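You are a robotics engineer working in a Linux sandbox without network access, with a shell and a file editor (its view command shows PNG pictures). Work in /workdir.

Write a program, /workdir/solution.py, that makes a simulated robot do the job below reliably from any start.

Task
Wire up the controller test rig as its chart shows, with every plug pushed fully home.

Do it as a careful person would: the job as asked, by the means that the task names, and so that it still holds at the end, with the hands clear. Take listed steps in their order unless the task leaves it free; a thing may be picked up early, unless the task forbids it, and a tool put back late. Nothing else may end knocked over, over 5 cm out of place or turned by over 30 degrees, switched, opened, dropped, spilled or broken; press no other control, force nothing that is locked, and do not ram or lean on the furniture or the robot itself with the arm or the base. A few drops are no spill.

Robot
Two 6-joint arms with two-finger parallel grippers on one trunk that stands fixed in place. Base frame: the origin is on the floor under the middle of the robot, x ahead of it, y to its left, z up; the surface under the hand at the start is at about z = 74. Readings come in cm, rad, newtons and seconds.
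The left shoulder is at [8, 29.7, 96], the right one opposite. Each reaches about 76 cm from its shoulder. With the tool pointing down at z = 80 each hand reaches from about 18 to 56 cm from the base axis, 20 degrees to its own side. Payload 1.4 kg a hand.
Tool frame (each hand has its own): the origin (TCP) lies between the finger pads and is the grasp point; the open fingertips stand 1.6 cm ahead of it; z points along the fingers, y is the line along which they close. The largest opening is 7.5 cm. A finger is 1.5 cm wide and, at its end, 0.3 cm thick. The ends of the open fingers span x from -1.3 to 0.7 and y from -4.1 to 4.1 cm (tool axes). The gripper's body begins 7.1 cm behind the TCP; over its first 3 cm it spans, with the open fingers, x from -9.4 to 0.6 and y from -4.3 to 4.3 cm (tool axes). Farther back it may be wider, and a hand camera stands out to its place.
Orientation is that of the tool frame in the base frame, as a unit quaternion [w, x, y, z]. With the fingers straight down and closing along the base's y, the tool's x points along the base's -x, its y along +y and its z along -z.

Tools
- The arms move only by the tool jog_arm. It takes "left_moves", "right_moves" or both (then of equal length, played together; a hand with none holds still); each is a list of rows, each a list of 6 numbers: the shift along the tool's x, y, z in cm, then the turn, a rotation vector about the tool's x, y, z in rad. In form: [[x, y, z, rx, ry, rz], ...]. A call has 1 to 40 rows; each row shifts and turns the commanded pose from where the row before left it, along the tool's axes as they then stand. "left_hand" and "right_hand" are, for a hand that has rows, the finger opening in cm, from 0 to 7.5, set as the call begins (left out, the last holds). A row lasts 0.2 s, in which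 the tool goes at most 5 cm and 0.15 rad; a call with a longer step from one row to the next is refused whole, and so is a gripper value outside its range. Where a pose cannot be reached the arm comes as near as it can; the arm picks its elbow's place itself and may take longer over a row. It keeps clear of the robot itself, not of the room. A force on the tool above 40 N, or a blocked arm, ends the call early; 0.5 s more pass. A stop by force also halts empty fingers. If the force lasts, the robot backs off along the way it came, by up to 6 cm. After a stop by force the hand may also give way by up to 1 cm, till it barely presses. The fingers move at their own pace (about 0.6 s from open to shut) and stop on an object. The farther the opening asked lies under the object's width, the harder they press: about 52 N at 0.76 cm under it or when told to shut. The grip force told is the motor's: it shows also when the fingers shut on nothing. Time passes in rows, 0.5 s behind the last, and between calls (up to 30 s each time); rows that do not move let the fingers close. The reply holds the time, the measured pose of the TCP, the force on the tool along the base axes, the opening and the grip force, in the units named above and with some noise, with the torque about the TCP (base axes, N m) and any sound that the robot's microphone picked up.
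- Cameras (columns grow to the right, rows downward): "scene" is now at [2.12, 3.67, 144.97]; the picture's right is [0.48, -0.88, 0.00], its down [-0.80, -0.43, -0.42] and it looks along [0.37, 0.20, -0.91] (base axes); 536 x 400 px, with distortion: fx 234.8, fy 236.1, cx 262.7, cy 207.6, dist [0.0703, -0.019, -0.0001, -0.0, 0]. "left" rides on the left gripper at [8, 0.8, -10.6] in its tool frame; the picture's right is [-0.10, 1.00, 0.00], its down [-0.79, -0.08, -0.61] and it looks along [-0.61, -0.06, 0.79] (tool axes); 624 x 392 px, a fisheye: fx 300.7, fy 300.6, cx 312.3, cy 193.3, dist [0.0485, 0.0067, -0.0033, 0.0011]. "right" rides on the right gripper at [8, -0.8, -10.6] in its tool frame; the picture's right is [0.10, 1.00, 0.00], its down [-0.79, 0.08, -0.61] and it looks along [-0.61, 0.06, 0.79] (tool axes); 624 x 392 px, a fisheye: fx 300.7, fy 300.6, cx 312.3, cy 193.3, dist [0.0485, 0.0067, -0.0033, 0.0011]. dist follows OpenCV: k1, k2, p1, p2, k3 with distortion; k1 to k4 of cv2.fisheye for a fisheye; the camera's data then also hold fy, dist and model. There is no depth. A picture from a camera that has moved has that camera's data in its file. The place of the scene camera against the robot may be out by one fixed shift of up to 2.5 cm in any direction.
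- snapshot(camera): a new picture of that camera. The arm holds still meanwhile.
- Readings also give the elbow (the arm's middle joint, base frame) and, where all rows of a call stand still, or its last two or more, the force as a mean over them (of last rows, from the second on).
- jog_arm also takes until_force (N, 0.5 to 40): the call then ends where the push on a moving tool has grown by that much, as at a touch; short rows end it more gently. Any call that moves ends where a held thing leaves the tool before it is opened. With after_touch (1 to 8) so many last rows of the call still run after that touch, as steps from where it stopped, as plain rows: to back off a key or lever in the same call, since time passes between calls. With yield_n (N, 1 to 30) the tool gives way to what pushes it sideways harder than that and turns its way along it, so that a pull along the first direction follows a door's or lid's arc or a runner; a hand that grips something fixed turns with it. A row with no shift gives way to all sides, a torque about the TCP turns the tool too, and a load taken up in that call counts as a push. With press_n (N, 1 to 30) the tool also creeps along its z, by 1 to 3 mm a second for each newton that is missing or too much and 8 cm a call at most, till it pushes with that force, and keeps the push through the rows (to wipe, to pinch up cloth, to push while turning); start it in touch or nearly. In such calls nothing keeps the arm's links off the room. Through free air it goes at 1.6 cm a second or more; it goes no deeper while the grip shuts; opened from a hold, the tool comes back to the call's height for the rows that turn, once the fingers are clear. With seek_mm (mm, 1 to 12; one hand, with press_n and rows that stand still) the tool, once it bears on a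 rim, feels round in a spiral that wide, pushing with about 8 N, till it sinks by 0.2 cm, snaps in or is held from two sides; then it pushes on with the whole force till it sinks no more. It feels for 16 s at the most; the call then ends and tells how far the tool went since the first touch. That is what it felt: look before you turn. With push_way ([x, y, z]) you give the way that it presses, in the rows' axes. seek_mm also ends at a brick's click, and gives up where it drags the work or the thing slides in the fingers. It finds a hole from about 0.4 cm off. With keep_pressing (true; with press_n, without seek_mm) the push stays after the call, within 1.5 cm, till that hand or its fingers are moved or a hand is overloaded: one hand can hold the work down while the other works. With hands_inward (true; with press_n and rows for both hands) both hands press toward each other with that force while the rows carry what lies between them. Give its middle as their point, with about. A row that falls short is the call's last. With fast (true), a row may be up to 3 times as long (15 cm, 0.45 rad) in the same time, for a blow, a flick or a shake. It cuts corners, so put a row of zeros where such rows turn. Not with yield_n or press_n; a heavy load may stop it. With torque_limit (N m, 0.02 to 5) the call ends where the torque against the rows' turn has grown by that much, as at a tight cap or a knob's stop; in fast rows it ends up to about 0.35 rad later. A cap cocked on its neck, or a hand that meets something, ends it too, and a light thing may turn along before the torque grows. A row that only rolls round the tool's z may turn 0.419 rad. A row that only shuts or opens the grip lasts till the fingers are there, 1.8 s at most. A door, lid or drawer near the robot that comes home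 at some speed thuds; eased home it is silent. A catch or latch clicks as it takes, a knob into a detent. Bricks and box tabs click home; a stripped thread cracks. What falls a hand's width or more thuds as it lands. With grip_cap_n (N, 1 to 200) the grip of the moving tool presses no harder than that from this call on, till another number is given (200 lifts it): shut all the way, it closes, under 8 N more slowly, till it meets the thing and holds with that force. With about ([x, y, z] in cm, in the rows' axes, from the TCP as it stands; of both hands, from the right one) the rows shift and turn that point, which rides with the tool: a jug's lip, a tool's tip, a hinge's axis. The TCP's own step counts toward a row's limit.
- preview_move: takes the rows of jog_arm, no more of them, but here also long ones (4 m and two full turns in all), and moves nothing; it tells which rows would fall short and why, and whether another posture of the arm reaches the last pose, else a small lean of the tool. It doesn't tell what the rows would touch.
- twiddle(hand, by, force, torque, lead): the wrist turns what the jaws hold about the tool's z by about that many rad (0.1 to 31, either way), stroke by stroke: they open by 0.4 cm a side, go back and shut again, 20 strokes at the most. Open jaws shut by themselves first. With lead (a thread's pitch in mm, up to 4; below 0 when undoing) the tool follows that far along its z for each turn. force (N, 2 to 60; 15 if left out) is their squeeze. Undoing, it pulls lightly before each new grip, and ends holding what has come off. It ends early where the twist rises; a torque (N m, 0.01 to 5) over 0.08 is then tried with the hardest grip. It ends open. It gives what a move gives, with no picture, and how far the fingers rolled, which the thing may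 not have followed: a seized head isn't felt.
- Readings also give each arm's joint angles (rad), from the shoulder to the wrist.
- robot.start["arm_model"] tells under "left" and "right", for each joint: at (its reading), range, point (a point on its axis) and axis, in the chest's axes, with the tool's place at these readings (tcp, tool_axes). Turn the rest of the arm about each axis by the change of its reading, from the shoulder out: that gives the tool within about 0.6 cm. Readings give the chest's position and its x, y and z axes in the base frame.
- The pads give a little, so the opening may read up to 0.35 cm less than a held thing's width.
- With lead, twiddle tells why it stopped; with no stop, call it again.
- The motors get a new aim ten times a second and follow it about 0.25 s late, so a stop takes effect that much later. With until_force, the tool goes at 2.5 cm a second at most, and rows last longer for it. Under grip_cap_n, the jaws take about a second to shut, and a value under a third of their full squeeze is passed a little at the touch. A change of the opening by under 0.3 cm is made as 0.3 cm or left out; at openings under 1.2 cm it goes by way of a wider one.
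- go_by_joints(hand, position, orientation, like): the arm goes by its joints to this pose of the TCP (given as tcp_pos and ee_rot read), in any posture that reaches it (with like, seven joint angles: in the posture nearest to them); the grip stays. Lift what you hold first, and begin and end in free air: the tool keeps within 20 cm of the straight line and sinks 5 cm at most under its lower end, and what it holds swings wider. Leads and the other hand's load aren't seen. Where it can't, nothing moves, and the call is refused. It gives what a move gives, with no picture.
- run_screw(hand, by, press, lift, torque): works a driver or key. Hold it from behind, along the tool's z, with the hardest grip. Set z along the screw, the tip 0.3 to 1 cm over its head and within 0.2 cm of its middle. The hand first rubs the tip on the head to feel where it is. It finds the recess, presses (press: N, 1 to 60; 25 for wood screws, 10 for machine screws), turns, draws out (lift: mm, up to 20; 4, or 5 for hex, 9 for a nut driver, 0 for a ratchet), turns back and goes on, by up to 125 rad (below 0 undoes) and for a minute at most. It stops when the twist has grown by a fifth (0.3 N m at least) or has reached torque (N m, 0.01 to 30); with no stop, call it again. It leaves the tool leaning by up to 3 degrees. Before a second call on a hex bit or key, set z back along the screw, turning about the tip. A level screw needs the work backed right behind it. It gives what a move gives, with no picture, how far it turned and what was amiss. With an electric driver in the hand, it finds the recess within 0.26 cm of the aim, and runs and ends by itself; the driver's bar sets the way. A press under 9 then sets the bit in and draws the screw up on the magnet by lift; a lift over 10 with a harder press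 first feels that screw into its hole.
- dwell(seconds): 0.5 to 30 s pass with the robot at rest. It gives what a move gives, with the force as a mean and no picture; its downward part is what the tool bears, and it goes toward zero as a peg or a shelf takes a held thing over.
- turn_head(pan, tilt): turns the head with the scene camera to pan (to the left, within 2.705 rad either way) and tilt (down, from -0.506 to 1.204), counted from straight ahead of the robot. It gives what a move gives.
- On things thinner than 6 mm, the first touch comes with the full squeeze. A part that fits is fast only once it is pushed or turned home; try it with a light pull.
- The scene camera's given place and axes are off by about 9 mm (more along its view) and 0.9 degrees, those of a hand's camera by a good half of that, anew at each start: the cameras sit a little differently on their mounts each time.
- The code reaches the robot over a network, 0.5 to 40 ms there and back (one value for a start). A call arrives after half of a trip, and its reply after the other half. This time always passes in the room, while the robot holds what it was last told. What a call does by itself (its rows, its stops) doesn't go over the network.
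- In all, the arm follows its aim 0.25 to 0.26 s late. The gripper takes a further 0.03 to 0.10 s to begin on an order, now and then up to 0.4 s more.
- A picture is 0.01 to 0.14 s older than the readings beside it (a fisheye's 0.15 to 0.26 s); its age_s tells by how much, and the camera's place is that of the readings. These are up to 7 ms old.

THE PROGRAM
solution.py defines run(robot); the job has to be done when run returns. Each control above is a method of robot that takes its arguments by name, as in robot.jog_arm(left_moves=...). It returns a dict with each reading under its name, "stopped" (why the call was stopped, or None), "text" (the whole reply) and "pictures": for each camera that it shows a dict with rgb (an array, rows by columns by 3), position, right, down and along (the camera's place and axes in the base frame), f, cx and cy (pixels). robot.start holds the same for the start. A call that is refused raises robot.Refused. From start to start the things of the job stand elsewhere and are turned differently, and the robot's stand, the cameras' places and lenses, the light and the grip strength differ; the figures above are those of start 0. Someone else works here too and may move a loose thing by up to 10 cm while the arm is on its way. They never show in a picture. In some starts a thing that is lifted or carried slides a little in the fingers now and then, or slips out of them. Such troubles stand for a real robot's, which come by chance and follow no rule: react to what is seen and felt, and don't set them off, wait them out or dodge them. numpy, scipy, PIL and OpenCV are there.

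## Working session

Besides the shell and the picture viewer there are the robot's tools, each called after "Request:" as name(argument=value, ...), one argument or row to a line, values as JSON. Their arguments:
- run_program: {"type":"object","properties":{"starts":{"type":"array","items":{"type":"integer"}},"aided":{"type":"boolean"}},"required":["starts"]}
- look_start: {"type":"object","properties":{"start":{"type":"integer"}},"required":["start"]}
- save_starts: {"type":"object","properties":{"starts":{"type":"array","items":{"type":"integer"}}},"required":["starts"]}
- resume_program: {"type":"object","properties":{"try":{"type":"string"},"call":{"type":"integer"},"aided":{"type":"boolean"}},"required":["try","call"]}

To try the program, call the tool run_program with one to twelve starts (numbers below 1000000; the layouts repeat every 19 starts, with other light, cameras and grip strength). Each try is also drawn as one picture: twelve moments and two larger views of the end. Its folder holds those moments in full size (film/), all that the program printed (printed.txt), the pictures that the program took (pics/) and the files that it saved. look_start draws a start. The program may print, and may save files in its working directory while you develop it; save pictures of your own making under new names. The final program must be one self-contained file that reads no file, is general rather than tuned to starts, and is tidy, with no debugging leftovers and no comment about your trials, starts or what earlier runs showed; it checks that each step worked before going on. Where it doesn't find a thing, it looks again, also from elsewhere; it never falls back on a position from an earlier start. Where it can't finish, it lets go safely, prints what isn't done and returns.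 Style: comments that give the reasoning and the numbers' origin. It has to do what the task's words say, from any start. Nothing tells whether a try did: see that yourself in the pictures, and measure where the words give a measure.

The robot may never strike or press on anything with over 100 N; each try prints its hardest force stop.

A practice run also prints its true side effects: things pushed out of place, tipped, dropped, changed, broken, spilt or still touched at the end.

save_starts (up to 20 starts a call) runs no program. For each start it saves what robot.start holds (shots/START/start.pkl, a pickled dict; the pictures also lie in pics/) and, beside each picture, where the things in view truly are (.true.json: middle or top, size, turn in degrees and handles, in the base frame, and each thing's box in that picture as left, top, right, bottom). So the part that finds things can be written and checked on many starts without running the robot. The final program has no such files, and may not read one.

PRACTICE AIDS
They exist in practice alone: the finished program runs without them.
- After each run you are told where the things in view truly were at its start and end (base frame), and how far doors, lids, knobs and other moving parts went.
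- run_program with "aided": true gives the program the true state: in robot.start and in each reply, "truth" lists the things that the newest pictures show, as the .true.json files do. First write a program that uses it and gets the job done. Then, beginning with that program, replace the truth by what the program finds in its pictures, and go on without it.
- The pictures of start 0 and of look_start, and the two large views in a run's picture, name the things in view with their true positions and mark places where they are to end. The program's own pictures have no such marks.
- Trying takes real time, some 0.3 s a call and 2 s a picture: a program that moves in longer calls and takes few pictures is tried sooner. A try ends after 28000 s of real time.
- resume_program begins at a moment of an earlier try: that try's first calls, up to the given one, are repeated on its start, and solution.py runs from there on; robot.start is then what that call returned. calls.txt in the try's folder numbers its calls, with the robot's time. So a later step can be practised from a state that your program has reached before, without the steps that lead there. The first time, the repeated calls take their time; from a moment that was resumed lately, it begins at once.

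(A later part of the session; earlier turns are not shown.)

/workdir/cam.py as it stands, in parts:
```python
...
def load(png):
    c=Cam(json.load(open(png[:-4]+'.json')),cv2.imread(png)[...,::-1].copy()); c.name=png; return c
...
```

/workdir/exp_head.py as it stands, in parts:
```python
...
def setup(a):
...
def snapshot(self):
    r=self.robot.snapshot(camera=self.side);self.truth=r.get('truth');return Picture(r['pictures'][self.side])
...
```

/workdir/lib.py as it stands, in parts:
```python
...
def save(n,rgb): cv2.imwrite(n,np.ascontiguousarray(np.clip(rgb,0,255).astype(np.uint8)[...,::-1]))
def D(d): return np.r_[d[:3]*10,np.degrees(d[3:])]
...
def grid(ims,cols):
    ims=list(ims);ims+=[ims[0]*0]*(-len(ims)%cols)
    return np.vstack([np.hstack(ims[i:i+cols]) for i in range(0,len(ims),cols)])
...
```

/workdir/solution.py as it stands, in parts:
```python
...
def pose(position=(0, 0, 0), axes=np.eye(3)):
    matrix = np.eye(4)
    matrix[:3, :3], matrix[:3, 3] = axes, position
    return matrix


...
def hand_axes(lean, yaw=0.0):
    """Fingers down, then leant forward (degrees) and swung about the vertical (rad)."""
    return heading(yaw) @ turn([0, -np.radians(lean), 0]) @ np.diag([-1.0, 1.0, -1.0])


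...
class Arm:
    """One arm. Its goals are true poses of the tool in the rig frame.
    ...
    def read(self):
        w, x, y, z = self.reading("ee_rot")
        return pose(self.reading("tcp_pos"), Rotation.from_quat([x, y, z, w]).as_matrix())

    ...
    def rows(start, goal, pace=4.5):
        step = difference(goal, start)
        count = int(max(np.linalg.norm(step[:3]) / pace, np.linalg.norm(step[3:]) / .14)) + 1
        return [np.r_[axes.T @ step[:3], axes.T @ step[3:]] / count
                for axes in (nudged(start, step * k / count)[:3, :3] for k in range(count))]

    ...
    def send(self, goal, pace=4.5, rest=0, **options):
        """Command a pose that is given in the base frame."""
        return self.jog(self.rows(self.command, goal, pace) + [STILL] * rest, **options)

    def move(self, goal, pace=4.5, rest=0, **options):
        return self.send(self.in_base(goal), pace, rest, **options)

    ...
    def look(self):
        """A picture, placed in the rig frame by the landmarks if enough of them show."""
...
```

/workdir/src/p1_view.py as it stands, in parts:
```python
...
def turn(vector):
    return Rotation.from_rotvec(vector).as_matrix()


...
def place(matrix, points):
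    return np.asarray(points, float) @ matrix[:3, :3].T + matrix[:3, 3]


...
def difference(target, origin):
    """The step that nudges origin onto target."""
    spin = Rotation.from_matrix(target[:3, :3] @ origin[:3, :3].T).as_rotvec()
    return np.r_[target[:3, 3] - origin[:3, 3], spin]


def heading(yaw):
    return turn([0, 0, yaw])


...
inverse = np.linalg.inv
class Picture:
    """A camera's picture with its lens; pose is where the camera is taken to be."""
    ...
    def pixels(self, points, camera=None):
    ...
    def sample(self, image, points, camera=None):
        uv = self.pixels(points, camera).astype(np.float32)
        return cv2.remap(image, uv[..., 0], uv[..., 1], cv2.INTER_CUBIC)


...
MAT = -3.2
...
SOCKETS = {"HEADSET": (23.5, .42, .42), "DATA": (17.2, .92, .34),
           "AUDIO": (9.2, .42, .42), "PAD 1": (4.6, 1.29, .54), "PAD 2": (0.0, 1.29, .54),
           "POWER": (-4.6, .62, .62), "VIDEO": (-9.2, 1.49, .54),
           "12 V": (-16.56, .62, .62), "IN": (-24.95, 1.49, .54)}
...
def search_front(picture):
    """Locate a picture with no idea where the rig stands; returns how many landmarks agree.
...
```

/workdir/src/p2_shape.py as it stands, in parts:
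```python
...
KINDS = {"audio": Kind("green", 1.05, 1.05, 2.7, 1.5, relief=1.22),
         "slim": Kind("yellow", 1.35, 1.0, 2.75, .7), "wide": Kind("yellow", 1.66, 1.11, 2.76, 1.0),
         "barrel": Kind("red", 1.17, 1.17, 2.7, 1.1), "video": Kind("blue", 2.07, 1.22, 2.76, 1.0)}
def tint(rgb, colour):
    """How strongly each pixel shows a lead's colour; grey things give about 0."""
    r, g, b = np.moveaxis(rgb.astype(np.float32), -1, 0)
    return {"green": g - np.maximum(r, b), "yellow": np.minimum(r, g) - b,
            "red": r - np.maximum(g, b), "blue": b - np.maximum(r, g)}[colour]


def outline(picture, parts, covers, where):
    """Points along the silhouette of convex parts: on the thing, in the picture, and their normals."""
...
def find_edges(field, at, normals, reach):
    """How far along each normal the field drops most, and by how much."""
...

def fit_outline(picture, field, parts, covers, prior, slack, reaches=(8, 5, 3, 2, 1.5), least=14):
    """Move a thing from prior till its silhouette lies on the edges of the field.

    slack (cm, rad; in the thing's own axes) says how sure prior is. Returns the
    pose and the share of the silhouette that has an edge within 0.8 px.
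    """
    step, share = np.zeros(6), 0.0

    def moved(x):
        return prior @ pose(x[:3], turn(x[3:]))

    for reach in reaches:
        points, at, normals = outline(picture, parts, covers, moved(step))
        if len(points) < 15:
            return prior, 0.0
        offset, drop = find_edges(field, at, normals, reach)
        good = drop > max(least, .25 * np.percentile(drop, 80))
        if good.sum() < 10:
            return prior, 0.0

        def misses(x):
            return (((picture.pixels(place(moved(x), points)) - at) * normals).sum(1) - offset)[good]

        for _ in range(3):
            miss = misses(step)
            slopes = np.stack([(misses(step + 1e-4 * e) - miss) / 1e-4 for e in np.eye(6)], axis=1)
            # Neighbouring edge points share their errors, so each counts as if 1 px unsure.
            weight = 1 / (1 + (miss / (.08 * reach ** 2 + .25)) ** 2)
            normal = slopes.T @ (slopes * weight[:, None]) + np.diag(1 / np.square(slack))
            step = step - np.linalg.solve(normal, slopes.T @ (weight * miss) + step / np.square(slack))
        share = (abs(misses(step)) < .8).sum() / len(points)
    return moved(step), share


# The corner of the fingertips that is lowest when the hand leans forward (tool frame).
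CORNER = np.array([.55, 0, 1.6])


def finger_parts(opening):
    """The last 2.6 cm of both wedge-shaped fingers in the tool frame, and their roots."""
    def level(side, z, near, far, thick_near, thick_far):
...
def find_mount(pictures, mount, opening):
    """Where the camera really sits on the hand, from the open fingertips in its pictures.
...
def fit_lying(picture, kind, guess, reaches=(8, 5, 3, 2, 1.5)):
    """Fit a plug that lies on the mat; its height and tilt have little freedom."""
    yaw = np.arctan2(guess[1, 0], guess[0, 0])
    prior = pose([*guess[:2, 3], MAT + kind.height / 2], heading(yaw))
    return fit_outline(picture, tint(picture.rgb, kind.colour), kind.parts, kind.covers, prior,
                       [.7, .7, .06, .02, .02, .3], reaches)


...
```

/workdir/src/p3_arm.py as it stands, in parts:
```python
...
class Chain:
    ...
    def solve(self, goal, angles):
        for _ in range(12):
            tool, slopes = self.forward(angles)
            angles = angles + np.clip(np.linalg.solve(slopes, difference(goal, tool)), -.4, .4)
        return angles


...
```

```bash
cd /workdir; grep -v "^servo\|^\.$\|^$\|^hover\|^down\|^at mat" runs/011_start8/printed.txt | cut -c1-260
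```

```text
front 25 [-48.21 -14.89 -77.57] [ 0.5  -0.51  1.57 -0.96 -0.64  0.1 ]
mount 0.9797297297297297 [ 1.53 -4.2   1.79 -0.01  0.01 -0.1 ]
marks 15 [ 2.77  2.19  4.25 -0.81 -1.01  0.66]
gap 0.95 52.5
  inhand 5 0.85 [ 1.29 -0.13 -0.25 -0.01 -1.99 -0.7 ] corner in plug [-1.95 -0.01 -0.48] tip [-2.43 22.42 -2.64] rot [-0.09 -1.51 12.74]
  inhand 8 0.85 [ 0.54 -0.06 -0.22 -0.01 -0.61 -0.02] corner in plug [-2.   -0.   -0.43] tip [-2.36 22.47  0.4 ] rot [ 0.01 -2.06 12.67]
  inhand 20 0.77 [ 0.11  0.04 -0.13 -0.    0.41  0.04] corner in plug [-2.01 -0.01 -0.44] tip [-2.47  9.32  0.24] rot [-0.08  0.41 -0.71]
  inhand 17 0.8 [ 0.16  0.01 -0.09 -0.01 -0.57  0.05] corner in plug [-2.03 -0.01 -0.41] tip [-0.31  9.09 -0.01] rot [ 0.14 -0.42  0.01]
  inhand 17 0.86 [ 0.67 -0.03 -0.29  0.   -0.1  -0.05] corner in plug [-2.1  -0.   -0.37] tip [-0.24  9.45 -0.01] rot [ 0.2  -0.22  0.47]
builtin {'press_n': 22, 'seek_mm': 3} None None [-11.9   0.9  -3.9] [-9.97, 0.5, 1.19] ['clock: 41.1', 'the left tool went since the first touch: [0.31, -0.17, -0.07]']
  inhand 14 0.87 [-0.26 -0.05  0.11 -0.01 -0.33 -0.09] corner in plug [-2.08 -0.   -0.37] tip [ 0.34  9.18 -1.58] rot [ 1.02 13.25 -0.32]
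builtin {'press_n': 22, 'seek_mm': 3} stopped in row 15 (left hand): it sank and bears again, or is held from two sides; the commanded pose is now the measured one None [0.2 0.4 0.3] [-16.03, 0.33, 0.8] ['clock: 55.1', 'the left tool went since the first touch
  inhand 14 0.0 [ 0. -0.  0.  0.  0.  0.] corner in plug [-2.08 -0.   -0.37] tip [1.89 9.2  1.34] rot [-0.5  21.38  0.16]
gap 0.92 52.4
  inhand 5 0.8 [-0.07 -0.45 -0.69  0.   -0.8  -1.69] corner in plug [-1.8  -0.01 -0.47] tip [-4.59 30.4  -2.71] rot [-0.31 -0.92 36.05]
  inhand 5 0.86 [ 0.91 -0.02 -0.38 -0.01 -0.31 -0.11] corner in plug [-1.89 -0.01 -0.42] tip [-4.57 30.45  0.24] rot [-0.15 -1.   35.69]
  inhand 13 0.73 [-0.01  0.26  0.28 -0.   -0.34  0.66] corner in plug [-1.89 -0.01 -0.44] tip [-2.76 23.91  0.24] rot [ 1.35 -1.15  1.43]
  inhand 10 0.72 [-1.22  0.14  0.52 -0.    0.28  0.26] corner in plug [-1.77 -0.02 -0.5 ] tip [-0.18 23.61  0.27] rot [ 0.29 -0.85  0.25]
  inhand 12 0.73 [ 0.39 -0.16 -0.21  0.01 -0.28 -0.28] corner in plug [-1.81 -0.01 -0.47] tip [-0.26 23.49  0.09] rot [ 0.03 -0.31 -0.35]
push 2 None F [-2.7 -1.   0.2] [0.04 0.06 0.02] sh [-1.4  -0.05  0.21] true [-1.2  0.   0.1] rot [-0.02 -0.21 -0.32] c [-1.67 -0.02 -0.55]
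push 4 None F [-5.4 -1.4 -0.1] [-0.01  0.05  0.  ] sh [-1.09 -0.01  0.05] true [-1.  0.  0.] rot [-0.25 -1.06 -0.62] c [-1.74 -0.02 -0.51]
push 6 None F [-7.6  0.  -0.4] [ 0.01  0.05 -0.03] sh [-0.96 -0.01  0.07] true [-0.8  0.   0. ] rot [-0.53  0.06 -0.44] c [-1.7  -0.02 -0.53]
push 8 None F [-3.6  1.5 -3.3] [-0.02  0.25 -0.01] sh [-0.73 -0.01  0.08] true [-0.6  0.   0. ] rot [-0.14 -0.45 -0.64] c [-1.67 -0.02 -0.55]
push 11 None F [-11.5  -0.2  -4.3] [ 0.06  0.22 -0.03] sh [-0.79 -0.01  0.14] true [-0.5  0.   0. ] rot [ 0.15 -0.16 -0.13] c [-1.53 -0.03 -0.62]
push 14 None F [-11.3   0.1  -0.8] [0.03 0.24 0.04] sh [-0.68 -0.01  0.13] true [-0.4  0.   0. ] rot [ 0.13 -0.28 -0.13] c [-1.55 -0.03 -0.61]
push 17 None F [-16.7   0.1   0.7] [-0.02  0.22  0.02] sh [-0.66 -0.    0.14] true [-0.3  0.   0. ] rot [ 0.14 -0.06  0.02] c [-1.47 -0.03 -0.65]
   >> heard: snap ['stopped', 'text', 'clock', 'chest position', 'chest axes', 'head pan, tilt', 'heard', 'truth', 'pictures']
push 20 None F [-18.2  -0.4  -3.2] [0.02 0.28 0.02] sh [-0.37  0.01  0.19] true [0.1 0.  0. ] rot [0.16 0.52 0.12] c [-1.35 -0.04 -0.69]
push 0 None F [-4.1 -1.   5.1] [ 0.05 -0.06  0.  ] sh [-0.41  0.01  0.2 ] true [0.1 0.  0. ] rot [ 0.06 -0.09  0.2 ] c [-1.31 -0.04 -0.72]
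front 21 [-46.83 -15.83 -77.51] [-2.57  3.05 -6.13 -3.9   2.58  2.92]
mount 0.8513513513513513 [-2.77  0.87  3.62  0.25 -0.03 -0.3 ]
marks 9 [-6.53  2.29  0.06 -2.06  2.19  2.77]
gap 2.0 52.4
  inhand 15 0.82 [ 3.39 -0.21 -0.11 -0.03 -0.68 -1.04] corner in plug [-2.13 -0.02 -0.53] tip [ -5.06 -26.64  -2.68] rot [-0.36  1.49  5.77]
  inhand 18 0.9 [ 0.81  0.19  0.03 -0.08 -1.28  0.43] corner in plug [-2.22 -0.02 -0.48] tip [ -4.98 -26.58   0.31] rot [-0.34  0.16  6.19]
  inhand 15 0.89 [-2.08 -0.14  0.54  0.04  1.19  0.06] corner in plug [-2.01 -0.   -0.58] tip [ -2.59 -25.01   0.18] rot [0.04 0.81 0.62]
  inhand 13 0.83 [ 0.16  0.11  0.23  0.02 -2.01  0.12] corner in plug [-2.04 -0.01 -0.53] tip [ -0.56 -24.72  -0.02] rot [ 0.38 -1.55 -0.34]
  inhand 11 0.87 [-0.51 -0.09 -0.06  0.03  1.28  0.01] corner in plug [-1.98 -0.   -0.57] tip [ -0.3  -25.04   0.03] rot [ 0.08  0.93 -0.57]
builtin {'press_n': 25} None None [-25.4   0.4  16.5] [-16.13, -0.42, 14.73] ['clock: 121.7']
  inhand 12 0.65 [  0.99   0.73   3.18  -0.03 -12.41   1.61] corner in plug [-2.22 -0.01 -0.42] tip [  0.55 -24.82  -0.97] rot [0.04 1.4  3.59]
builtin {'press_n': 25} stopped in row 4 (right hand): the force on the tool passed its limit at 40 N (the readings are from after the stop); the commanded pose is now the measured one None [-3.6  4.   5.9] [-30.65, 2.13, 16.98] ['clock: 123.0', 'stops so far:
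  inhand 11 0.94 [ -0.26  -0.26   5.79   0.01 -17.57  -0.69] corner in plug [-2.39 -0.01 -0.29] tip [  0.44 -24.9   -0.12] rot [ -0.26 -15.18   1.8 ]
gap 2.0 52.5
  inhand 19 0.94 [-1.76  0.33 -0.56  0.21  0.71  1.02] corner in plug [-1.6  -0.01 -0.53] tip [ -6.29 -17.57  -2.66] rot [-0.44  1.21  7.43]
  inhand 20 0.64 [ 0.53 -0.09 -0.1   0.12  0.01 -0.05] corner in plug [-1.66 -0.   -0.52] tip [ -6.45 -17.62   0.08] rot [-0.42  1.46  7.51]
  inhand 18 0.85 [-1.62  0.08  0.58  0.16  0.09  0.17] corner in plug [-1.49 -0.01 -0.58] tip [-2.52 -8.93  0.19] rot [0.39 0.05 0.91]
  inhand 16 0.65 [ 0.22  0.29  0.03  0.11 -0.6   0.66] corner in plug [-1.52 -0.02 -0.56] tip [-0.46 -9.11 -0.1 ] rot [ 0.47 -0.56 -0.28]
  inhand 16 0.8 [-0.91 -0.14  0.01  0.22  0.89 -0.28] corner in plug [-1.42 -0.01 -0.59] tip [-0.45 -9.19  0.09] rot [ 0.43  0.52 -0.48]
push 2 None F [-2.9 -0.3  2.4] [-0.02  0.    0.01] sh [-0.98 -0.25 -0.21] true [-0.72 -0.3  -0.3 ] rot [ 0.17 -1.36 -0.61] c [-1.49 -0.03 -0.58]
push 4 None F [-11.7  -3.2   4.8] [ 0.04 -0.11 -0.07] sh [-0.98 -0.25 -0.18] true [-0.72 -0.3  -0.3 ] rot [-0.39 -0.41 -0.27] c [-1.5  -0.03 -0.59]
push 6 None F [-15.3  -4.1   6.5] [ 0.01 -0.12 -0.02] sh [-0.99 -0.25 -0.22] true [-0.72 -0.3  -0.3 ] rot [-0.76  0.75 -0.32] c [-1.48 -0.03 -0.56]
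push 8 None F [-11.8   2.   10. ] [ 0.02 -0.06 -0.01] sh [-1.01 -0.28 -0.19] true [-0.72 -0.3  -0.3 ] rot [-0.67 -0.03 -0.8 ] c [-1.46 -0.02 -0.58]
push 11 None F [-15.2   2.5  10.6] [-0.02 -0.05  0.01] sh [-0.98 -0.26 -0.21] true [-0.72 -0.3  -0.3 ] rot [-0.71  0.02 -0.25] c [-1.49 -0.03 -0.57]
push 14 None F [-16.7  -0.5   6.5] [ 0.03 -0.04 -0.03] sh [-0.96 -0.29 -0.22] true [-0.72 -0.3  -0.3 ] rot [-0.78 -0.34 -0.57] c [-1.52 -0.01 -0.56]
push 17 None F [-16.8   2.9   7.5] [-0.07  0.01 -0.09] sh [-1.   -0.29 -0.22] true [-0.72 -0.3  -0.3 ] rot [-0.78  0.2  -0.29] c [-1.47 -0.02 -0.57]
push 20 None F [-21.3   1.1   7.3] [-0.04  0.08 -0.06] sh [-1.04 -0.28 -0.18] true [-0.72 -0.3  -0.3 ] rot [-0.56 -0.69 -0.13] c [-1.44 -0.02 -0.6 ]
push 23 None F [-29.   -4.8   5.9] [ 0.03  0.06 -0.14] sh [-1.01 -0.27 -0.2 ] true [-0.72 -0.3  -0.3 ] rot [-0.69 -0.4  -0.04] c [-1.46 -0.02 -0.58]
push 0 None F [-7.3  2.4  6.7] [-0.04 -0.12  0.06] sh [-0.97 -0.28 -0.23] true [-0.72 -0.3  -0.3 ] rot [-0.23  0.78 -0.07] c [-1.5  -0.02 -0.55]
gap 1.05 51.8
  inhand 13 0.65 [-1.84 -0.07  0.05 -0.    2.14 -0.54] corner in plug [-1.6  -0.01 -0.55] tip [ -9.34 -13.75  -2.67] rot [  0.23   2.65 -17.42]
  inhand 14 0.71 [-1.1   0.08  0.25  0.   -0.2   0.32] corner in plug [-1.49 -0.01 -0.57] tip [ -9.74 -13.46  -0.02] rot [ -0.05   2.8  -17.16]
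  inhand 15 0.69 [-1.41  0.04  0.07  0.    0.04  0.34] corner in plug [-1.35 -0.   -0.57] tip [ -3.33 -16.66  -0.12] rot [ 0.92  1.67 -0.28]
  inhand 15 0.71 [ 0.56  0.23  0.22  0.   -1.33  0.41] corner in plug [-1.42 -0.02 -0.56] tip [ -0.39 -16.26   0.32] rot [ 0.52 -1.26  1.26]
  inhand 14 0.74 [-0.97 -0.22  0.28  0.01  0.21 -0.4 ] corner in plug [-1.32 -0.   -0.6 ] tip [ -0.27 -16.18   0.15] rot [ 0.52 -0.63  0.42]
push 2 None F [-4.2  0.7  3.8] [-0.02  0.    0.03] sh [-1.19  0.09 -0.12] true [-0.8   0.06 -0.3 ] rot [ 0.24 -1.4  -0.19] c [-1.32  0.   -0.62]
push 4 None F [-11.5  -0.1   6.1] [ 0.   -0.09  0.02] sh [-1.12  0.08 -0.12] true [-0.8   0.06 -0.2 ] rot [ 0.53 -0.54  0.15] c [-1.38 -0.   -0.6 ]
push 6 None F [-13.4  -1.1   6.3] [-0.01 -0.11 -0.01] sh [-1.23  0.12 -0.06] true [-0.8   0.06 -0.2 ] rot [ 0.35 -0.18  1.18] c [-1.28 -0.02 -0.64]
push 8 None F [-14.3  -2.1   8.5] [ 0.03 -0.03  0.01] sh [-1.21  0.09 -0.09] true [-0.8   0.06 -0.2 ] rot [0.28 0.17 0.28] c [-1.29 -0.   -0.62]
push 11 None F [-19.3  -3.6   8.1] [ 0.02 -0.04 -0.02] sh [-1.14  0.09 -0.14] true [-0.8   0.06 -0.2 ] rot [ 0.16 -0.63  0.5 ] c [-1.37 -0.   -0.6 ]
push 14 None F [-18.    0.4   6.4] [-0.04  0.03 -0.02] sh [-1.11  0.12 -0.14] true [-0.8   0.06 -0.2 ] rot [-0.01 -0.75  0.94] c [-1.4  -0.02 -0.59]
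push 17 None F [-23.1  -2.    6.2] [-0.04  0.05  0.01] sh [-1.01  0.15 -0.12] true [-0.8   0.06 -0.2 ] rot [-0.25 -1.11  1.46] c [-1.51 -0.03 -0.57]
push 20 None F [-24.3  -2.2   5.7] [-0.01  0.1   0.03] sh [-1.11  0.11 -0.1 ] true [-0.8   0.06 -0.2 ] rot [-0.07  0.95  0.13] c [-1.38 -0.01 -0.61]
push 23 None F [-16.3   3.3  -1.4] [-0.04  0.31  0.  ] sh [-1.16  0.13 -0.13] true [-0.4  -0.04 -0.2 ] rot [ 0.31 -2.38  0.49] c [-1.28 -0.02 -0.66]
push 0 None F [-7.3  1.7  4.7] [-0.02 -0.17  0.04] sh [-0.91  0.04  0.09] true [-0.4  -0.04 -0.1 ] rot [ 0.98 -0.99  0.1 ] c [-1.09 -0.01 -0.71]
```

```bash
cd /workdir; cat > t.py <<'E'
from lib import *
OFF={1:(0,5),6:(0,5),12:(0,10),4:(5,10),5:(0,-5),7:(0,-10)}
for s in range(19):
    T={}
    for f in glob.glob(f'shots/{s}/pics/*.true.json'):
        for t in json.load(open(f))['things']:
            if 'plug' in t['name']: T[tuple(t['centre'])]=t
    o=np.array([47.6,14.5,74])+np.r_[OFF.get(s,(0,0)),0]
    L=sorted(T.values(),key=lambda t:-t['centre'][1])
    print(s,' '.join('%s(%.0f,%.0f,%+.0f%s)'%(t['name'][0],*(np.array(t['centre'])-o)[:2],t['yaw']+90,'' if t['tilt']==90 and t['centre'][2]<74.65 else ' z%.1f t%s'%(t['centre'][2]-74,t['tilt'])) for t in L))
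E
python t.py
```

```text
0 g(-12,25,+17) g(-9,16,+17) y(-12,12,+7) r(-6,7,-7) y(-11,3,+3) r(-7,-2,-6) b(-13,-15,-1) b(-13,-24,-1)
1 g(-12,18,+11) y(-11,13,+5) g(-10,9,+7) y(-10,4,+3) r(-14,0,+26) r(-10,-8,+26) b(-14,-17,+11) b(-12,-26,+11)
2 g(-13,24,+38) g(-8,17,+35 z0.6 t87) y(-5,11,-35) y(-10,3,-29) r(-4,-3,-19) r(-7,-12,-19) b(-8,-18,+5) b(-7,-27,+5)
3 g(-7,31,+5) g(-6,22,+5) y(-12,11,+15) y(-10,2,+15) r(-6,-5,+2) r(-6,-14,+2) b(-13,-16,+32) b(-8,-24,+32)
4 g(-15,16,+36) g(-9,9,+35) y(-6,1,+14) r(-13,-4,+15 z0.6 t89) y(-4,-8,+15) r(-9,-12,+15) b(-9,-19,+21) b(-6,-28,+21)
5 g(-11,24,-14) y(-12,20,+24 z0.5 t89) g(-13,14,-17) y(-9,10,+16) r(-7,6,+10) r(-5,-3,+10) b(-6,-9,-12) b(-8,-18,-12)
6 g(-8,24,+11) g(-7,15,+11) y(-8,11,+19) y(-5,2,+19) r(-10,-5,+19) r(-6,-14,+19) b(-7,-19,+13) b(-5,-28,+13)
7 g(-11,22,-35) g(-16,14,-35) y(-7,7,-14) r(-9,3,+7) y(-9,-2,-13) r(-7,-6,+9) b(-10,-15,-16) b(-12,-24,-16)
8 g(-7,31,+13) g(-4,22,+13) y(-4,13,-17) y(-6,4,-17) r(-8,-5,-17) r(-11,-14,-17) b(-8,-18,+7) b(-7,-27,+7)
9 g(-13,26,+39) g(-7,20,+36) y(-9,11,-5 z0.5 t88) y(-10,2,-9) r(-10,-3,+6) r(-9,-12,+6) b(-6,-16,-3) b(-6,-25,-3)
10 g(-13,24,+5) g(-13,15,+5) y(-7,10,-33) r(-4,2,-11) y(-12,2,-33) r(-5,-6,-11) b(-16,-8,+32) b(-11,-16,+32)
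11 g(-15,23,+29) g(-11,15,+29) y(-4,11,-25) y(-7,3,-25) r(-12,-4,+19) r(-9,-13,+19) b(-9,-21,+19) b(-6,-30,+19)
12 g(-9,25,+27) g(-5,17,+27) y(-8,10,+10) y(-8,2,+8) r(-6,-6,-31) r(-10,-14,-31) b(-4,-15,+3) b(-4,-24,+3)
13 g(-11,26,-8) g(-12,17,-8) y(-5,12,+10) y(-4,3,+10) r(-9,-1,-28 z0.6 t87) r(-13,-9,-30) b(-12,-15,+15) b(-9,-24,+15)
14 g(-4,28,-13) g(-6,19,-13) y(-11,12,+0) r(-4,5,-4) y(-12,2,+1 z0.6 t89) r(-4,-4,-4) b(-10,-18,+26) b(-6,-26,+26)
15 g(-14,17,+22) y(-7,13,-4) g(-11,9,+24) y(-7,4,-2) r(-9,-2,-15) r(-12,-10,-15) b(-5,-17,-7) b(-6,-26,-7)
16 g(-6,25,-32) g(-10,17,-32) y(-13,11,+25) y(-9,2,+26) r(-9,-3,-19 z0.6 t87) r(-12,-12,-17) b(-12,-21,+23) b(-8,-29,+23)
17 g(-11,23,+6) g(-10,14,+6) y(-12,9,+15) y(-15,-1,+7) r(-11,-6,-15) r(-10,-14,-6) b(-5,-21,-22) b(-8,-30,-22)
18 g(-11,23,+1) g(-12,13,-1) y(-6,13,-16) y(-8,4,-13) r(-10,-5,+15) r(-7,-14,+15) b(-6,-19,+0) b(-6,-28,+0)
```

```bash
cd /workdir; cat > exp.py <<'E'
def run(robot):
    a=Arm(robot,'left'); b=Arm(robot,'right')
    b.send(pose([32,-25,95],hand_axes(25)))
    p=setup(a)
    for y in (24,):
        a.move(pose([-14,y,12],hand_axes(10)),rest=3);p=a.look();pickle.dump(p,open('wall.pkl','wb'))
    for x,lean in ((34,40),(30,40),(30,30),(27,30),(27,20),(24,10)):
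        r=robot.preview_move(left_moves=[[float(v) for v in r] for r in a.rows(a.command,pose([x,20,75.5],hand_axes(lean)),10)])
        print(x,lean,{k:v for k,v in r.items() if k!='text'} if x==30 and lean==40 else '',r['text'][:400])
    b.send(pose([38,-3,95],hand_axes(45,np.pi/2)),rest=3)
    out=[]
    for yaw,gap in ((0,3),(np.pi/2,3),(np.pi/2,7.5)):
        a.send(pose([38,22,86],hand_axes(0,yaw)),rest=4,opening=gap)
        out.append((a.read(),b.snapshot()))
    pickle.dump(out,open('hand.pkl','wb'))
E
cat src/p*.py exp_head.py exp.py | sed "s/pickle.dump(p,/pickle.dump(p.__dict__,/; s/b.snapshot()))/b.snapshot().__dict__))/" > solution.py
```

```text
(no output)
```

Request:
run_program(
  starts=[8],
)

```text
start 8: the program ran to its end; ended at 21 s after 21 calls; force stops 0; side effects: none; picture: runs/012_start8/film.png
truly, at the start (base frame, cm): green lead middle [31.2, 38.5, 74.2]; green audio plug middle [41.0, 45.5, 74.5], turned -77.0 degrees; green audio plug middle [43.1, 36.6, 74.5], turned -77.0 degrees; yellow lead middle [32.1, 26.6, 74.2]; yellow slim data plug middle [43.7, 27.9, 74.5], turned -107.0 degrees; yellow wide data plug middle [41.2, 19.0, 74.5], turned -107.0 degrees; red lead middle [27.3, 8.6, 74.2]; red barrel plug middle [39.1, 9.8, 74.6], turned -107.0 degrees; red barrel plug middle [36.3, 1.0, 74.6], turned -107.0 degrees; blue lead middle [29.2, -9.1, 74.2]; blue video plug middle [39.5, -3.2, 74.6], turned -83.0 degrees; blue video plug middle [40.6, -12.3, 74.6], turned -83.0 degrees; door lever middle [8.9, 52.2, 102.1], turned to -0.0 degrees (shut 0.0, open 40.0); stick module carton middle [37.0, -28.6, 75.0], turned -90.0 degrees; battery carton middle [46.0, -28.6, 74.9], turned -90.0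 degrees; spares box left side middle [29.0, -37.2, 74.1], turned to 0.0 degrees (shut 90.0, open 0.0)
truly, at the end (base frame, cm): green lead middle [31.2, 38.5, 74.2]; green audio plug middle [41.0, 45.5, 74.5], turned -77.0 degrees; green audio plug middle [43.1, 36.6, 74.5], turned -77.0 degrees; yellow lead middle [32.1, 26.6, 74.2]; yellow slim data plug middle [43.7, 27.9, 74.5], turned -107.0 degrees; yellow wide data plug middle [41.2, 19.0, 74.5], turned -107.0 degrees; red lead middle [27.3, 8.6, 74.2]; red barrel plug middle [39.1, 9.8, 74.6], turned -107.0 degrees; red barrel plug middle [36.3, 1.0, 74.6], turned -107.0 degrees; blue lead middle [29.2, -9.1, 74.2]; blue video plug middle [39.5, -3.2, 74.6], turned -83.0 degrees; blue video plug middle [40.6, -12.3, 74.6], turned -83.0 degrees; stick module carton middle [37.0, -28.6, 75.0], turned -90.0 degrees; battery carton middle [46.0, -28.6, 74.9], turned -90.0 degrees; spares box left back ear middle [37.3, -37.2, 74.1], turned to 0.0 degrees (shut 90.0, open 0.0); spares box left side middle [29.0, -37.2, 74.1], turned to 0.0 degrees (shut 90.0, open 0.0)
truly, parts that move: door lever turns from 0 (shut) to 40 (open) degrees: -0 at the start, -0 to -0 on the way, -0 at the end; spares box left side turns from 90 (shut) to 0 (open) degrees: 0 at the start, 0 to 0 on the way, 0 at the end; spares box left back ear turns from 90 (shut) to 0 (open) degrees: 0 at the start, 0 to 0 on the way, 0 at the end
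front 25 [-48.21 -14.89 -77.57] [ 0.5  -0.51  1.57 -0.96 -0.64  0.1 ]
mount 0.9797297297297297 [ 1.53 -4.2   1.78 -0.01  0.01 -0.1 ]
marks 15 [ 2.47  1.71  4.33 -0.79 -1.11  0.64]
34 40  every row is in reach
30 40 {'stopped': None, 'left hand would fall short': "row 3, 4 (row 3: the arm would meet the robot's body; short by 1.3 cm and 0.035 rad; no clear posture reaches the last pose from here; it does with the tool turned by [0.14, -0.192, 0.122] rad about the base axes)", 'pictures': {}} left hand would fall short: row 3, 4 (row 3: the arm would meet the robot's body; short by 1.3 cm and 0.035 rad; no clear posture reaches the last pose from here; it does with the tool turned by [0.14, -0.192, 0.122] rad about the base axes)
30 30  left hand would fall short: row 3 (row 3: the arm would meet the robot's body; short by 4.3 cm and 0.07 rad; no clear posture reaches the last pose from here; it does with the tool turned by [-0.157, 0.192, -0.087] rad about the base axes)
27 30  left hand would fall short: row 3 (row 3: the arm would meet the robot's body; short by 7.3 cm and 0.122 rad; no clear posture reaches the last pose from here; it does with the tool turned by [0.0, 0.524, 0.0] rad about the base axes)
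27 20  left hand would fall short: row 3 (row 3: the arm would meet the robot's body; short by 4.9 cm and 0.035 rad; no clear posture reaches the last pose from here; it does with the tool turned by [0.0, 0.262, 0.0] rad about the base axes)
24 10  left hand would fall short: row 3 (row 3: the arm would meet the robot's body; short by 3.2 cm and 0.0 rad; no clear posture reaches the last pose from here; it does with the tool turned by [0.0, 0.262, 0.0] rad about the base axes)
```

```bash
cd /workdir; cat > t.py <<'E'
from lib import *
def P(d):
    p=Picture.__new__(Picture);p.__dict__.update(d);return p
out=pickle.load(open('runs/012_start8/hand.pkl','rb'));ims=[]
S=12
for k,(T,d) in enumerate(out):
    p=P(d)
    u,z=np.meshgrid(np.arange(-16,16,1/S),np.arange(-30,4,1/S))
    pts=np.stack([u,0*u,z],-1) if k==0 else np.stack([0*u-2,u,z],-1)
    im=p.sample(p.rgb,place(T,pts),p.read);im=(255*(im/255.)**.6).astype(np.uint8)
    for g in range(-15,16,5): cv2.line(im,((g+16)*S,0),((g+16)*S,500),(255,0,0) if g==0 else (0,200,255),1)
    for g in range(-30,4,5): cv2.line(im,(0,(g+30)*S),(500,(g+30)*S),(255,0,0) if g==0 else (0,200,255),1)
    ims.append(im)
p=P(pickle.load(open('runs/012_start8/wall.pkl','rb')))
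x,y=np.meshgrid(np.arange(10,-24,-1/S),np.arange(48,16,-1/S),indexing='ij')
im=p.sample(p.rgb,np.stack([x,y,0*x+MAT],-1))
for g in range(20,48,4): cv2.line(im,((48-g)*S,0),((48-g)*S,8 if g!=36 else 40),(255,0,0),2)
save('v/a.png',grid(ims+[im],2))
E
python t.py
```

```text
(no output)
```

View /workdir/v/a.png

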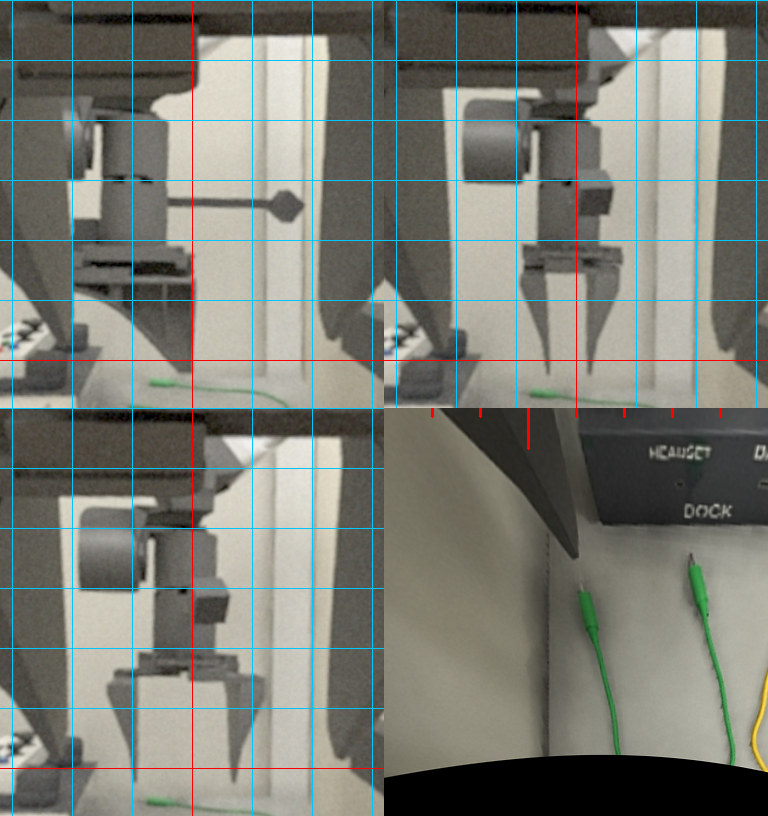

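```bash
cd /workdir; python - <<'E'
s=open('src/p2_shape.py').read()
a=s.index('def fit_outline');b=s.index('# The corner of the fingertips')
s=s[:a]+'''def fit_outline(picture, field, parts, covers, prior, slack, reaches=(8, 5, 3, 2, 1.5), least=14):
    """Move a thing from prior till its silhouette lies on the edges of the field.

    slack says how far (cm, rad; in the thing's own axes) prior may be out: six
    numbers, or a matrix whose columns are such steps. Returns the pose and the
    share of the silhouette that has an edge within 0.8 px.
    """
    basis = np.diag(slack) if np.ndim(slack) == 1 else slack
    # The seventh unknown is a swelling of the whole outline, as blur and shading
    # make it (about 0.5 px); else it would be taken for a change of distance.
    state, share = np.zeros(7), 0.0

    def moved(x):
        step = basis @ x[:6]
        return prior @ pose(step[:3], turn(step[3:]))

    for reach in reaches:
        points, at, normals = outline(picture, parts, covers, moved(state))
        if len(points) < 15:
            return prior, 0.0
        offset, drop = find_edges(field, at, normals, reach)
        good = drop > max(least, .25 * np.percentile(drop, 80))
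        if good.sum() < 10:
            return prior, 0.0

        def misses(x):
            return (((picture.pixels(place(moved(x), points)) - at) * normals).sum(1) + .15 * x[6] - offset)[good]

        for _ in range(3):
            miss = misses(state)
            slopes = np.stack([(misses(state + 1e-3 * e) - miss) / 1e-3 for e in np.eye(7)], axis=1)
            # Neighbouring edge points share their errors, so each counts as if 1 px unsure.
            weight = 1 / (1 + (miss / (.08 * reach ** 2 + .25)) ** 2)
            normal = slopes.T @ (slopes * weight[:, None]) + np.eye(7)
            state = state - np.linalg.solve(normal, slopes.T @ (weight * miss) + state)
        share = (abs(misses(state)) < .8).sum() / len(points)
    return moved(state), share


'''+s[b:]
s=s.replace("[.7, .7, .06, .02, .02, .3], reaches)","[.7, .7, .02, .01, .015, .3], reaches)")
s+='''

def fit_held(picture, kind, tool, held, reaches=(8, 5, 3, 2, 1.5)):
    """Fit a plug between the fingers; held is its pose in the tool frame, and is returned renewed.

    The jaws fix it sideways. It can slide and pivot between them, but one camera
    can't tell a slide along its line of sight, so that distance is kept.
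    """
    where = tool @ held
    sight = place(inverse(where), picture.pose[:3, 3])
    basis = np.diag([0, .03, 0, .005, .15, .01])
    basis[:3, 2] = .3 * np.cross(sight / np.linalg.norm(sight), [0, 1, 0])
    fingers = [place(inverse(held), part) for part in finger_parts(kind.width + .1)[0]]
    where, share = fit_outline(picture, tint(picture.rgb, kind.colour), kind.parts,
                               kind.covers + fingers, where, basis, reaches)
    return inverse(tool) @ where, share
'''
open('src/p2_shape.py','w').write(s)
E
ls runs/011_start8/pics/*.png | xargs -n1 basename | tr '\n' ' ' | sed 's/.png//g; s/_left/l/g; s/_right/r/g'; grep -n "mount\|^front" runs/011_start8/printed.txt
```

```text
000l 000r 000_scene 003l 006l 007l 009l 011l 014l 016l 018l 021l 023l 025l 028l 031l 035l 038l 040l 042l 044l 047l 049l 051l 053l 056l 058l 060l 062l 065l 067l 069l 072l 074l 079l 083r 085r 086r 089r 091r 093r 095r 098r 100r 102r 104r 107r 109r 113r 116r 118r 120r 122r 124r 127r 129r 131r 133r 135r 138r 140r 142r 144r 146r 148r 151r 153r 158r 160r 162r 164r 166r 169r 171r 173r 175r 177r 179r 181r 184r 186r 188r 190r 192r 194r 197r 201r 1:front 25 [-48.21 -14.89 -77.57] [ 0.5  -0.51  1.57 -0.96 -0.64  0.1 ]
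2:mount 0.9797297297297297 [ 1.53 -4.2   1.79 -0.01  0.01 -0.1 ]
44:front 21 [-46.83 -15.83 -77.51] [-2.57  3.05 -6.13 -3.9   2.58  2.92]
45:mount 0.8513513513513513 [-2.77  0.87  3.62  0.25 -0.03 -0.3 ]
```

```bash
cd /workdir; cat > t.py <<'E'
from lib import *
R='runs/011_start8/pics/';st=pickle.load(open('shots/8/start.pkl','rb'))
names=sorted(os.path.basename(f)[:-4] for f in glob.glob(R+'*.png'))
class Rob:
    start=st
    def snapshot(s,camera):
        d=json.load(open(R+s.n+'.json'));d['rgb']=cv2.imread(R+s.n+'.png')[...,::-1];return {'pictures':{camera:d}}
rob=Rob()
def snap(a,n): rob.n=f'{n:03d}_{a.side}';return a.snapshot()
def look(a,n): rob.n=f'{n:03d}_{a.side}';return a.look()
for side,first,second,jobs in (('left',3,6,[('audio','HEADSET',[-5.8,29.5,36],38,44,74)]),('right',83,85,[('video','VIDEO',[-7.3,-17.6,7],116,122,140),('barrel','12 V',[-10.5,-13.8,-17],160,166,197)])):
    a=Arm(rob,side);p=snap(a,first);search_front(p)
    a.frame=pose(p.pose[:3,3]-p.read[:3,3]);a.error=difference(p.pose@inverse(a.mount),a.frame@p.read@inverse(a.mount))
    a.mount,q=find_mount([Picture(st['pictures'][side]),p,snap(a,second)],a.mount,7.5);print(q,D(difference(a.mount,a.given_mount)));look(a,second)
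    for name,sock,g,n0,n1,n2 in jobs:
        kind=KINDS[name];W=pose([g[0],g[1],0],heading(np.radians(g[2])))
        for n in [int(x[:3]) for x in names if x.endswith(side) and n0<=int(x[:3])<=n2]:
            p=look(a,n);T=p.pose@inverse(a.mount)
            if n<=n1:
                W,q=fit_lying(p,kind,W,(12,8,5,3,2,1.5));H=inverse(T)@W
            else:
                H,q=fit_held(p,kind,T,H);W=T@H
            print(n,p.marks,round(q,2),'sh',W[:3,3]-[0,SOCKETS[sock][0],0],np.degrees(Rotation.from_matrix(W[:3,:3]).as_rotvec()),'c',place(inverse(H),CORNER),'cz %.2f'%(place(T,CORNER)[2]-MAT))
E
python t.py
```

```text
0.9932432432432432 [ 1.43 -4.21  2.01 -0.01  0.   -0.1 ]
38 5 1.0 sh [-5.97  6.32 -2.67] [-0.12  0.23 37.5 ] c [-1.75 -0.04  2.61] cz 3.15
40 5 1.0 sh [-5.97  6.3  -2.67] [-0.07  0.13 37.38] c [-1.46  0.07  1.13] cz 1.66
42 5 0.99 sh [-6.07  6.22 -2.67] [-0.09  0.25 37.66] c [-1.72 -0.18 -0.53] cz 0.00
44 5 0.8 sh [-5.91  5.93 -2.68] [ 0.02 -0.06 35.79] c [-1.68 -0.01 -0.53] cz -0.00
47 5 1.0 sh [-5.97  5.95  0.31] [ 0.02  0.38 35.72] c [-1.68 -0.02 -0.53] cz 2.99
49 13 1.0 sh [-4.47  0.36  0.29] [1.93 0.01 0.98] c [-1.69 -0.02 -0.54] cz 2.95
51 10 0.97 sh [-1.77  0.08  0.28] [ 0.88 -0.33 -0.4 ] c [-1.7  -0.02 -0.53] cz 2.94
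53 12 1.0 sh [-1.89 -0.01  0.14] [ 0.61  0.45 -0.7 ] c [-1.69 -0.02 -0.53] cz 2.82
56 10 1.0 sh [-1.4  -0.07  0.21] [ 0.57 -0.37 -0.89] c [-1.7  -0.03 -0.54] cz 2.86
58 10 1.0 sh [-1.15 -0.01  0.07] [ 0.33 -0.75 -0.89] c [-1.69 -0.03 -0.53] cz 2.72
60 10 1.0 sh [-1.   -0.02  0.09] [ 0.05  0.16 -0.91] c [-1.69 -0.03 -0.53] cz 2.76
62 10 0.97 sh [-0.74 -0.02  0.08] [ 0.45 -0.5  -0.92] c [-1.69 -0.03 -0.54] cz 2.73
65 10 0.89 sh [-0.65 -0.03  0.08] [ 0.74 -0.84 -0.74] c [-1.7  -0.02 -0.53] cz 2.73
67 10 0.92 sh [-0.57 -0.03  0.08] [ 0.72 -0.93 -0.73] c [-1.69 -0.03 -0.53] cz 2.72
69 10 0.89 sh [-0.47 -0.03  0.07] [ 0.73 -1.06 -0.65] c [-1.69 -0.02 -0.53] cz 2.71
72 9 0.61 sh [-0.09 -0.03  0.07] [ 0.77 -0.63 -0.8 ] c [-1.67 -0.03 -0.53] cz 2.73
74 10 0.67 sh [-0.08 -0.04  0.06] [ 0.67 -1.32 -0.79] c [-1.67 -0.02 -0.54] cz 2.69
0.8513513513513513 [-2.87  0.88  3.77  0.25 -0.03 -0.3 ]
116 18 0.98 sh [-7.36 -8.32 -2.6 ] [-0.07  1.11  6.39] c [-1.15 -0.61  1.78] cz 2.40
118 18 0.91 sh [-7.38 -8.32 -2.61] [-0.03  1.11  6.53] c [-1.08 -0.38  0.94] cz 1.56
120 16 0.96 sh [-7.36 -8.32 -2.61] [-0.04  0.99  6.27] c [-1.62 -0.29 -0.55] cz 0.07
122 19 0.92 sh [-7.34 -8.5  -2.6 ] [0.05 0.75 7.55] c [-1.57 -0.01 -0.54] cz 0.08
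124 20 0.49 sh [-7.51 -8.55  0.27] [ 0.12 -1.27  7.69] c [-1.63 -0.01 -0.58] cz 2.84
127 18 0.92 sh [-3.46  0.26  0.18] [ 0.62 -0.24  0.84] c [-1.57 -0.01 -0.55] cz 2.82
129 16 0.61 sh [-1.43  0.07 -0.11] [ 0.6  -1.04 -1.02] c [-1.58 -0.01 -0.55] cz 2.52
131 16 0.87 sh [-1.33  0.02  0.06] [ 0.37  0.17 -0.96] c [-1.56 -0.02 -0.54] cz 2.73
133 16 0.64 sh [-0.92 -0.28 -0.24] [-0.05 -1.46 -1.32] c [-1.57 -0.02 -0.54] cz 2.38
135 16 0.64 sh [-0.92 -0.28 -0.2 ] [-0.64 -0.55 -1.06] c [-1.57 -0.02 -0.56] cz 2.43
138 16 0.56 sh [-0.93 -0.28 -0.24] [-1.06  0.64 -1.01] c [-1.55 -0.02 -0.53] cz 2.45
140 16 0.69 sh [-0.92 -0.28 -0.22] [-1.01 -0.5  -0.85] c [-1.57 -0.01 -0.54] cz 2.43
160 15 0.84 sh [-10.69   2.85  -2.62] [ -0.     0.13 -16.65] c [-0.57 -1.22  1.44] cz 2.02
162 15 0.78 sh [-10.7    2.86  -2.63] [ -0.06  -0.12 -16.91] c [-0.9  -0.62  0.43] cz 1.00
164 13 0.89 sh [-10.43   2.78  -2.62] [  0.01   0.07 -17.2 ] c [-1.7   0.23 -0.49] cz 0.09
166 13 0.58 sh [-10.3    3.12  -2.62] [  0.06   0.42 -17.56] c [-1.72 -0.03 -0.48] cz 0.12
169 14 0.94 sh [-10.61   3.36  -0.01] [  0.03   2.21 -17.49] c [-1.7  -0.01 -0.51] cz 2.75
171 15 1.0 sh [-4.11 -0.12 -0.16] [ 1.08  0.71 -0.91] c [-1.7   0.   -0.48] cz 2.58
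173 15 0.91 sh [-1.21  0.23  0.24] [ 0.68 -1.7   0.24] c [-1.71  0.   -0.48] cz 2.91
175 14 0.94 sh [-0.99  0.35  0.07] [ 0.66 -1.75 -0.16] c [-1.72  0.   -0.48] cz 2.73
177 12 0.75 sh [-0.8   0.07 -0.2 ] [ 0.38 -2.46 -0.61] c [-1.74  0.   -0.49] cz 2.44
179 13 0.84 sh [-0.79  0.07 -0.18] [ 0.67 -2.12 -0.58] c [-1.75 -0.01 -0.47] cz 2.48
181 13 0.82 sh [-0.79  0.07 -0.19] [ 0.49 -1.42 -0.51] c [-1.74 -0.01 -0.47] cz 2.50
184 12 0.74 sh [-0.78  0.07 -0.17] [ 0.4  -1.86 -0.68] c [-1.75 -0.02 -0.47] cz 2.50
186 12 0.87 sh [-0.78  0.07 -0.22] [ 0.26 -2.06 -0.7 ] c [-1.76 -0.01 -0.46] cz 2.45
188 12 0.67 sh [-0.77  0.07 -0.21] [ 0.08 -2.23 -0.73] c [-1.76 -0.01 -0.47] cz 2.46
190 12 0.79 sh [-0.77  0.07 -0.2 ] [-0.2  -1.57 -0.76] c [-1.76 -0.01 -0.46] cz 2.49
192 12 0.75 sh [-0.76  0.07 -0.19] [-0.04 -0.63 -1.16] c [-1.77 -0.01 -0.47] cz 2.53
194 12 0.73 sh [-0.65  0.08 -0.24] [ 0.31 -5.38 -1.36] c [-1.83 -0.02 -0.43] cz 2.37
197 12 0.67 sh [-0.2  -0.01 -0.09] [ 0.91 -5.08 -1.88] c [-1.84 -0.02 -0.38] cz 2.56
```

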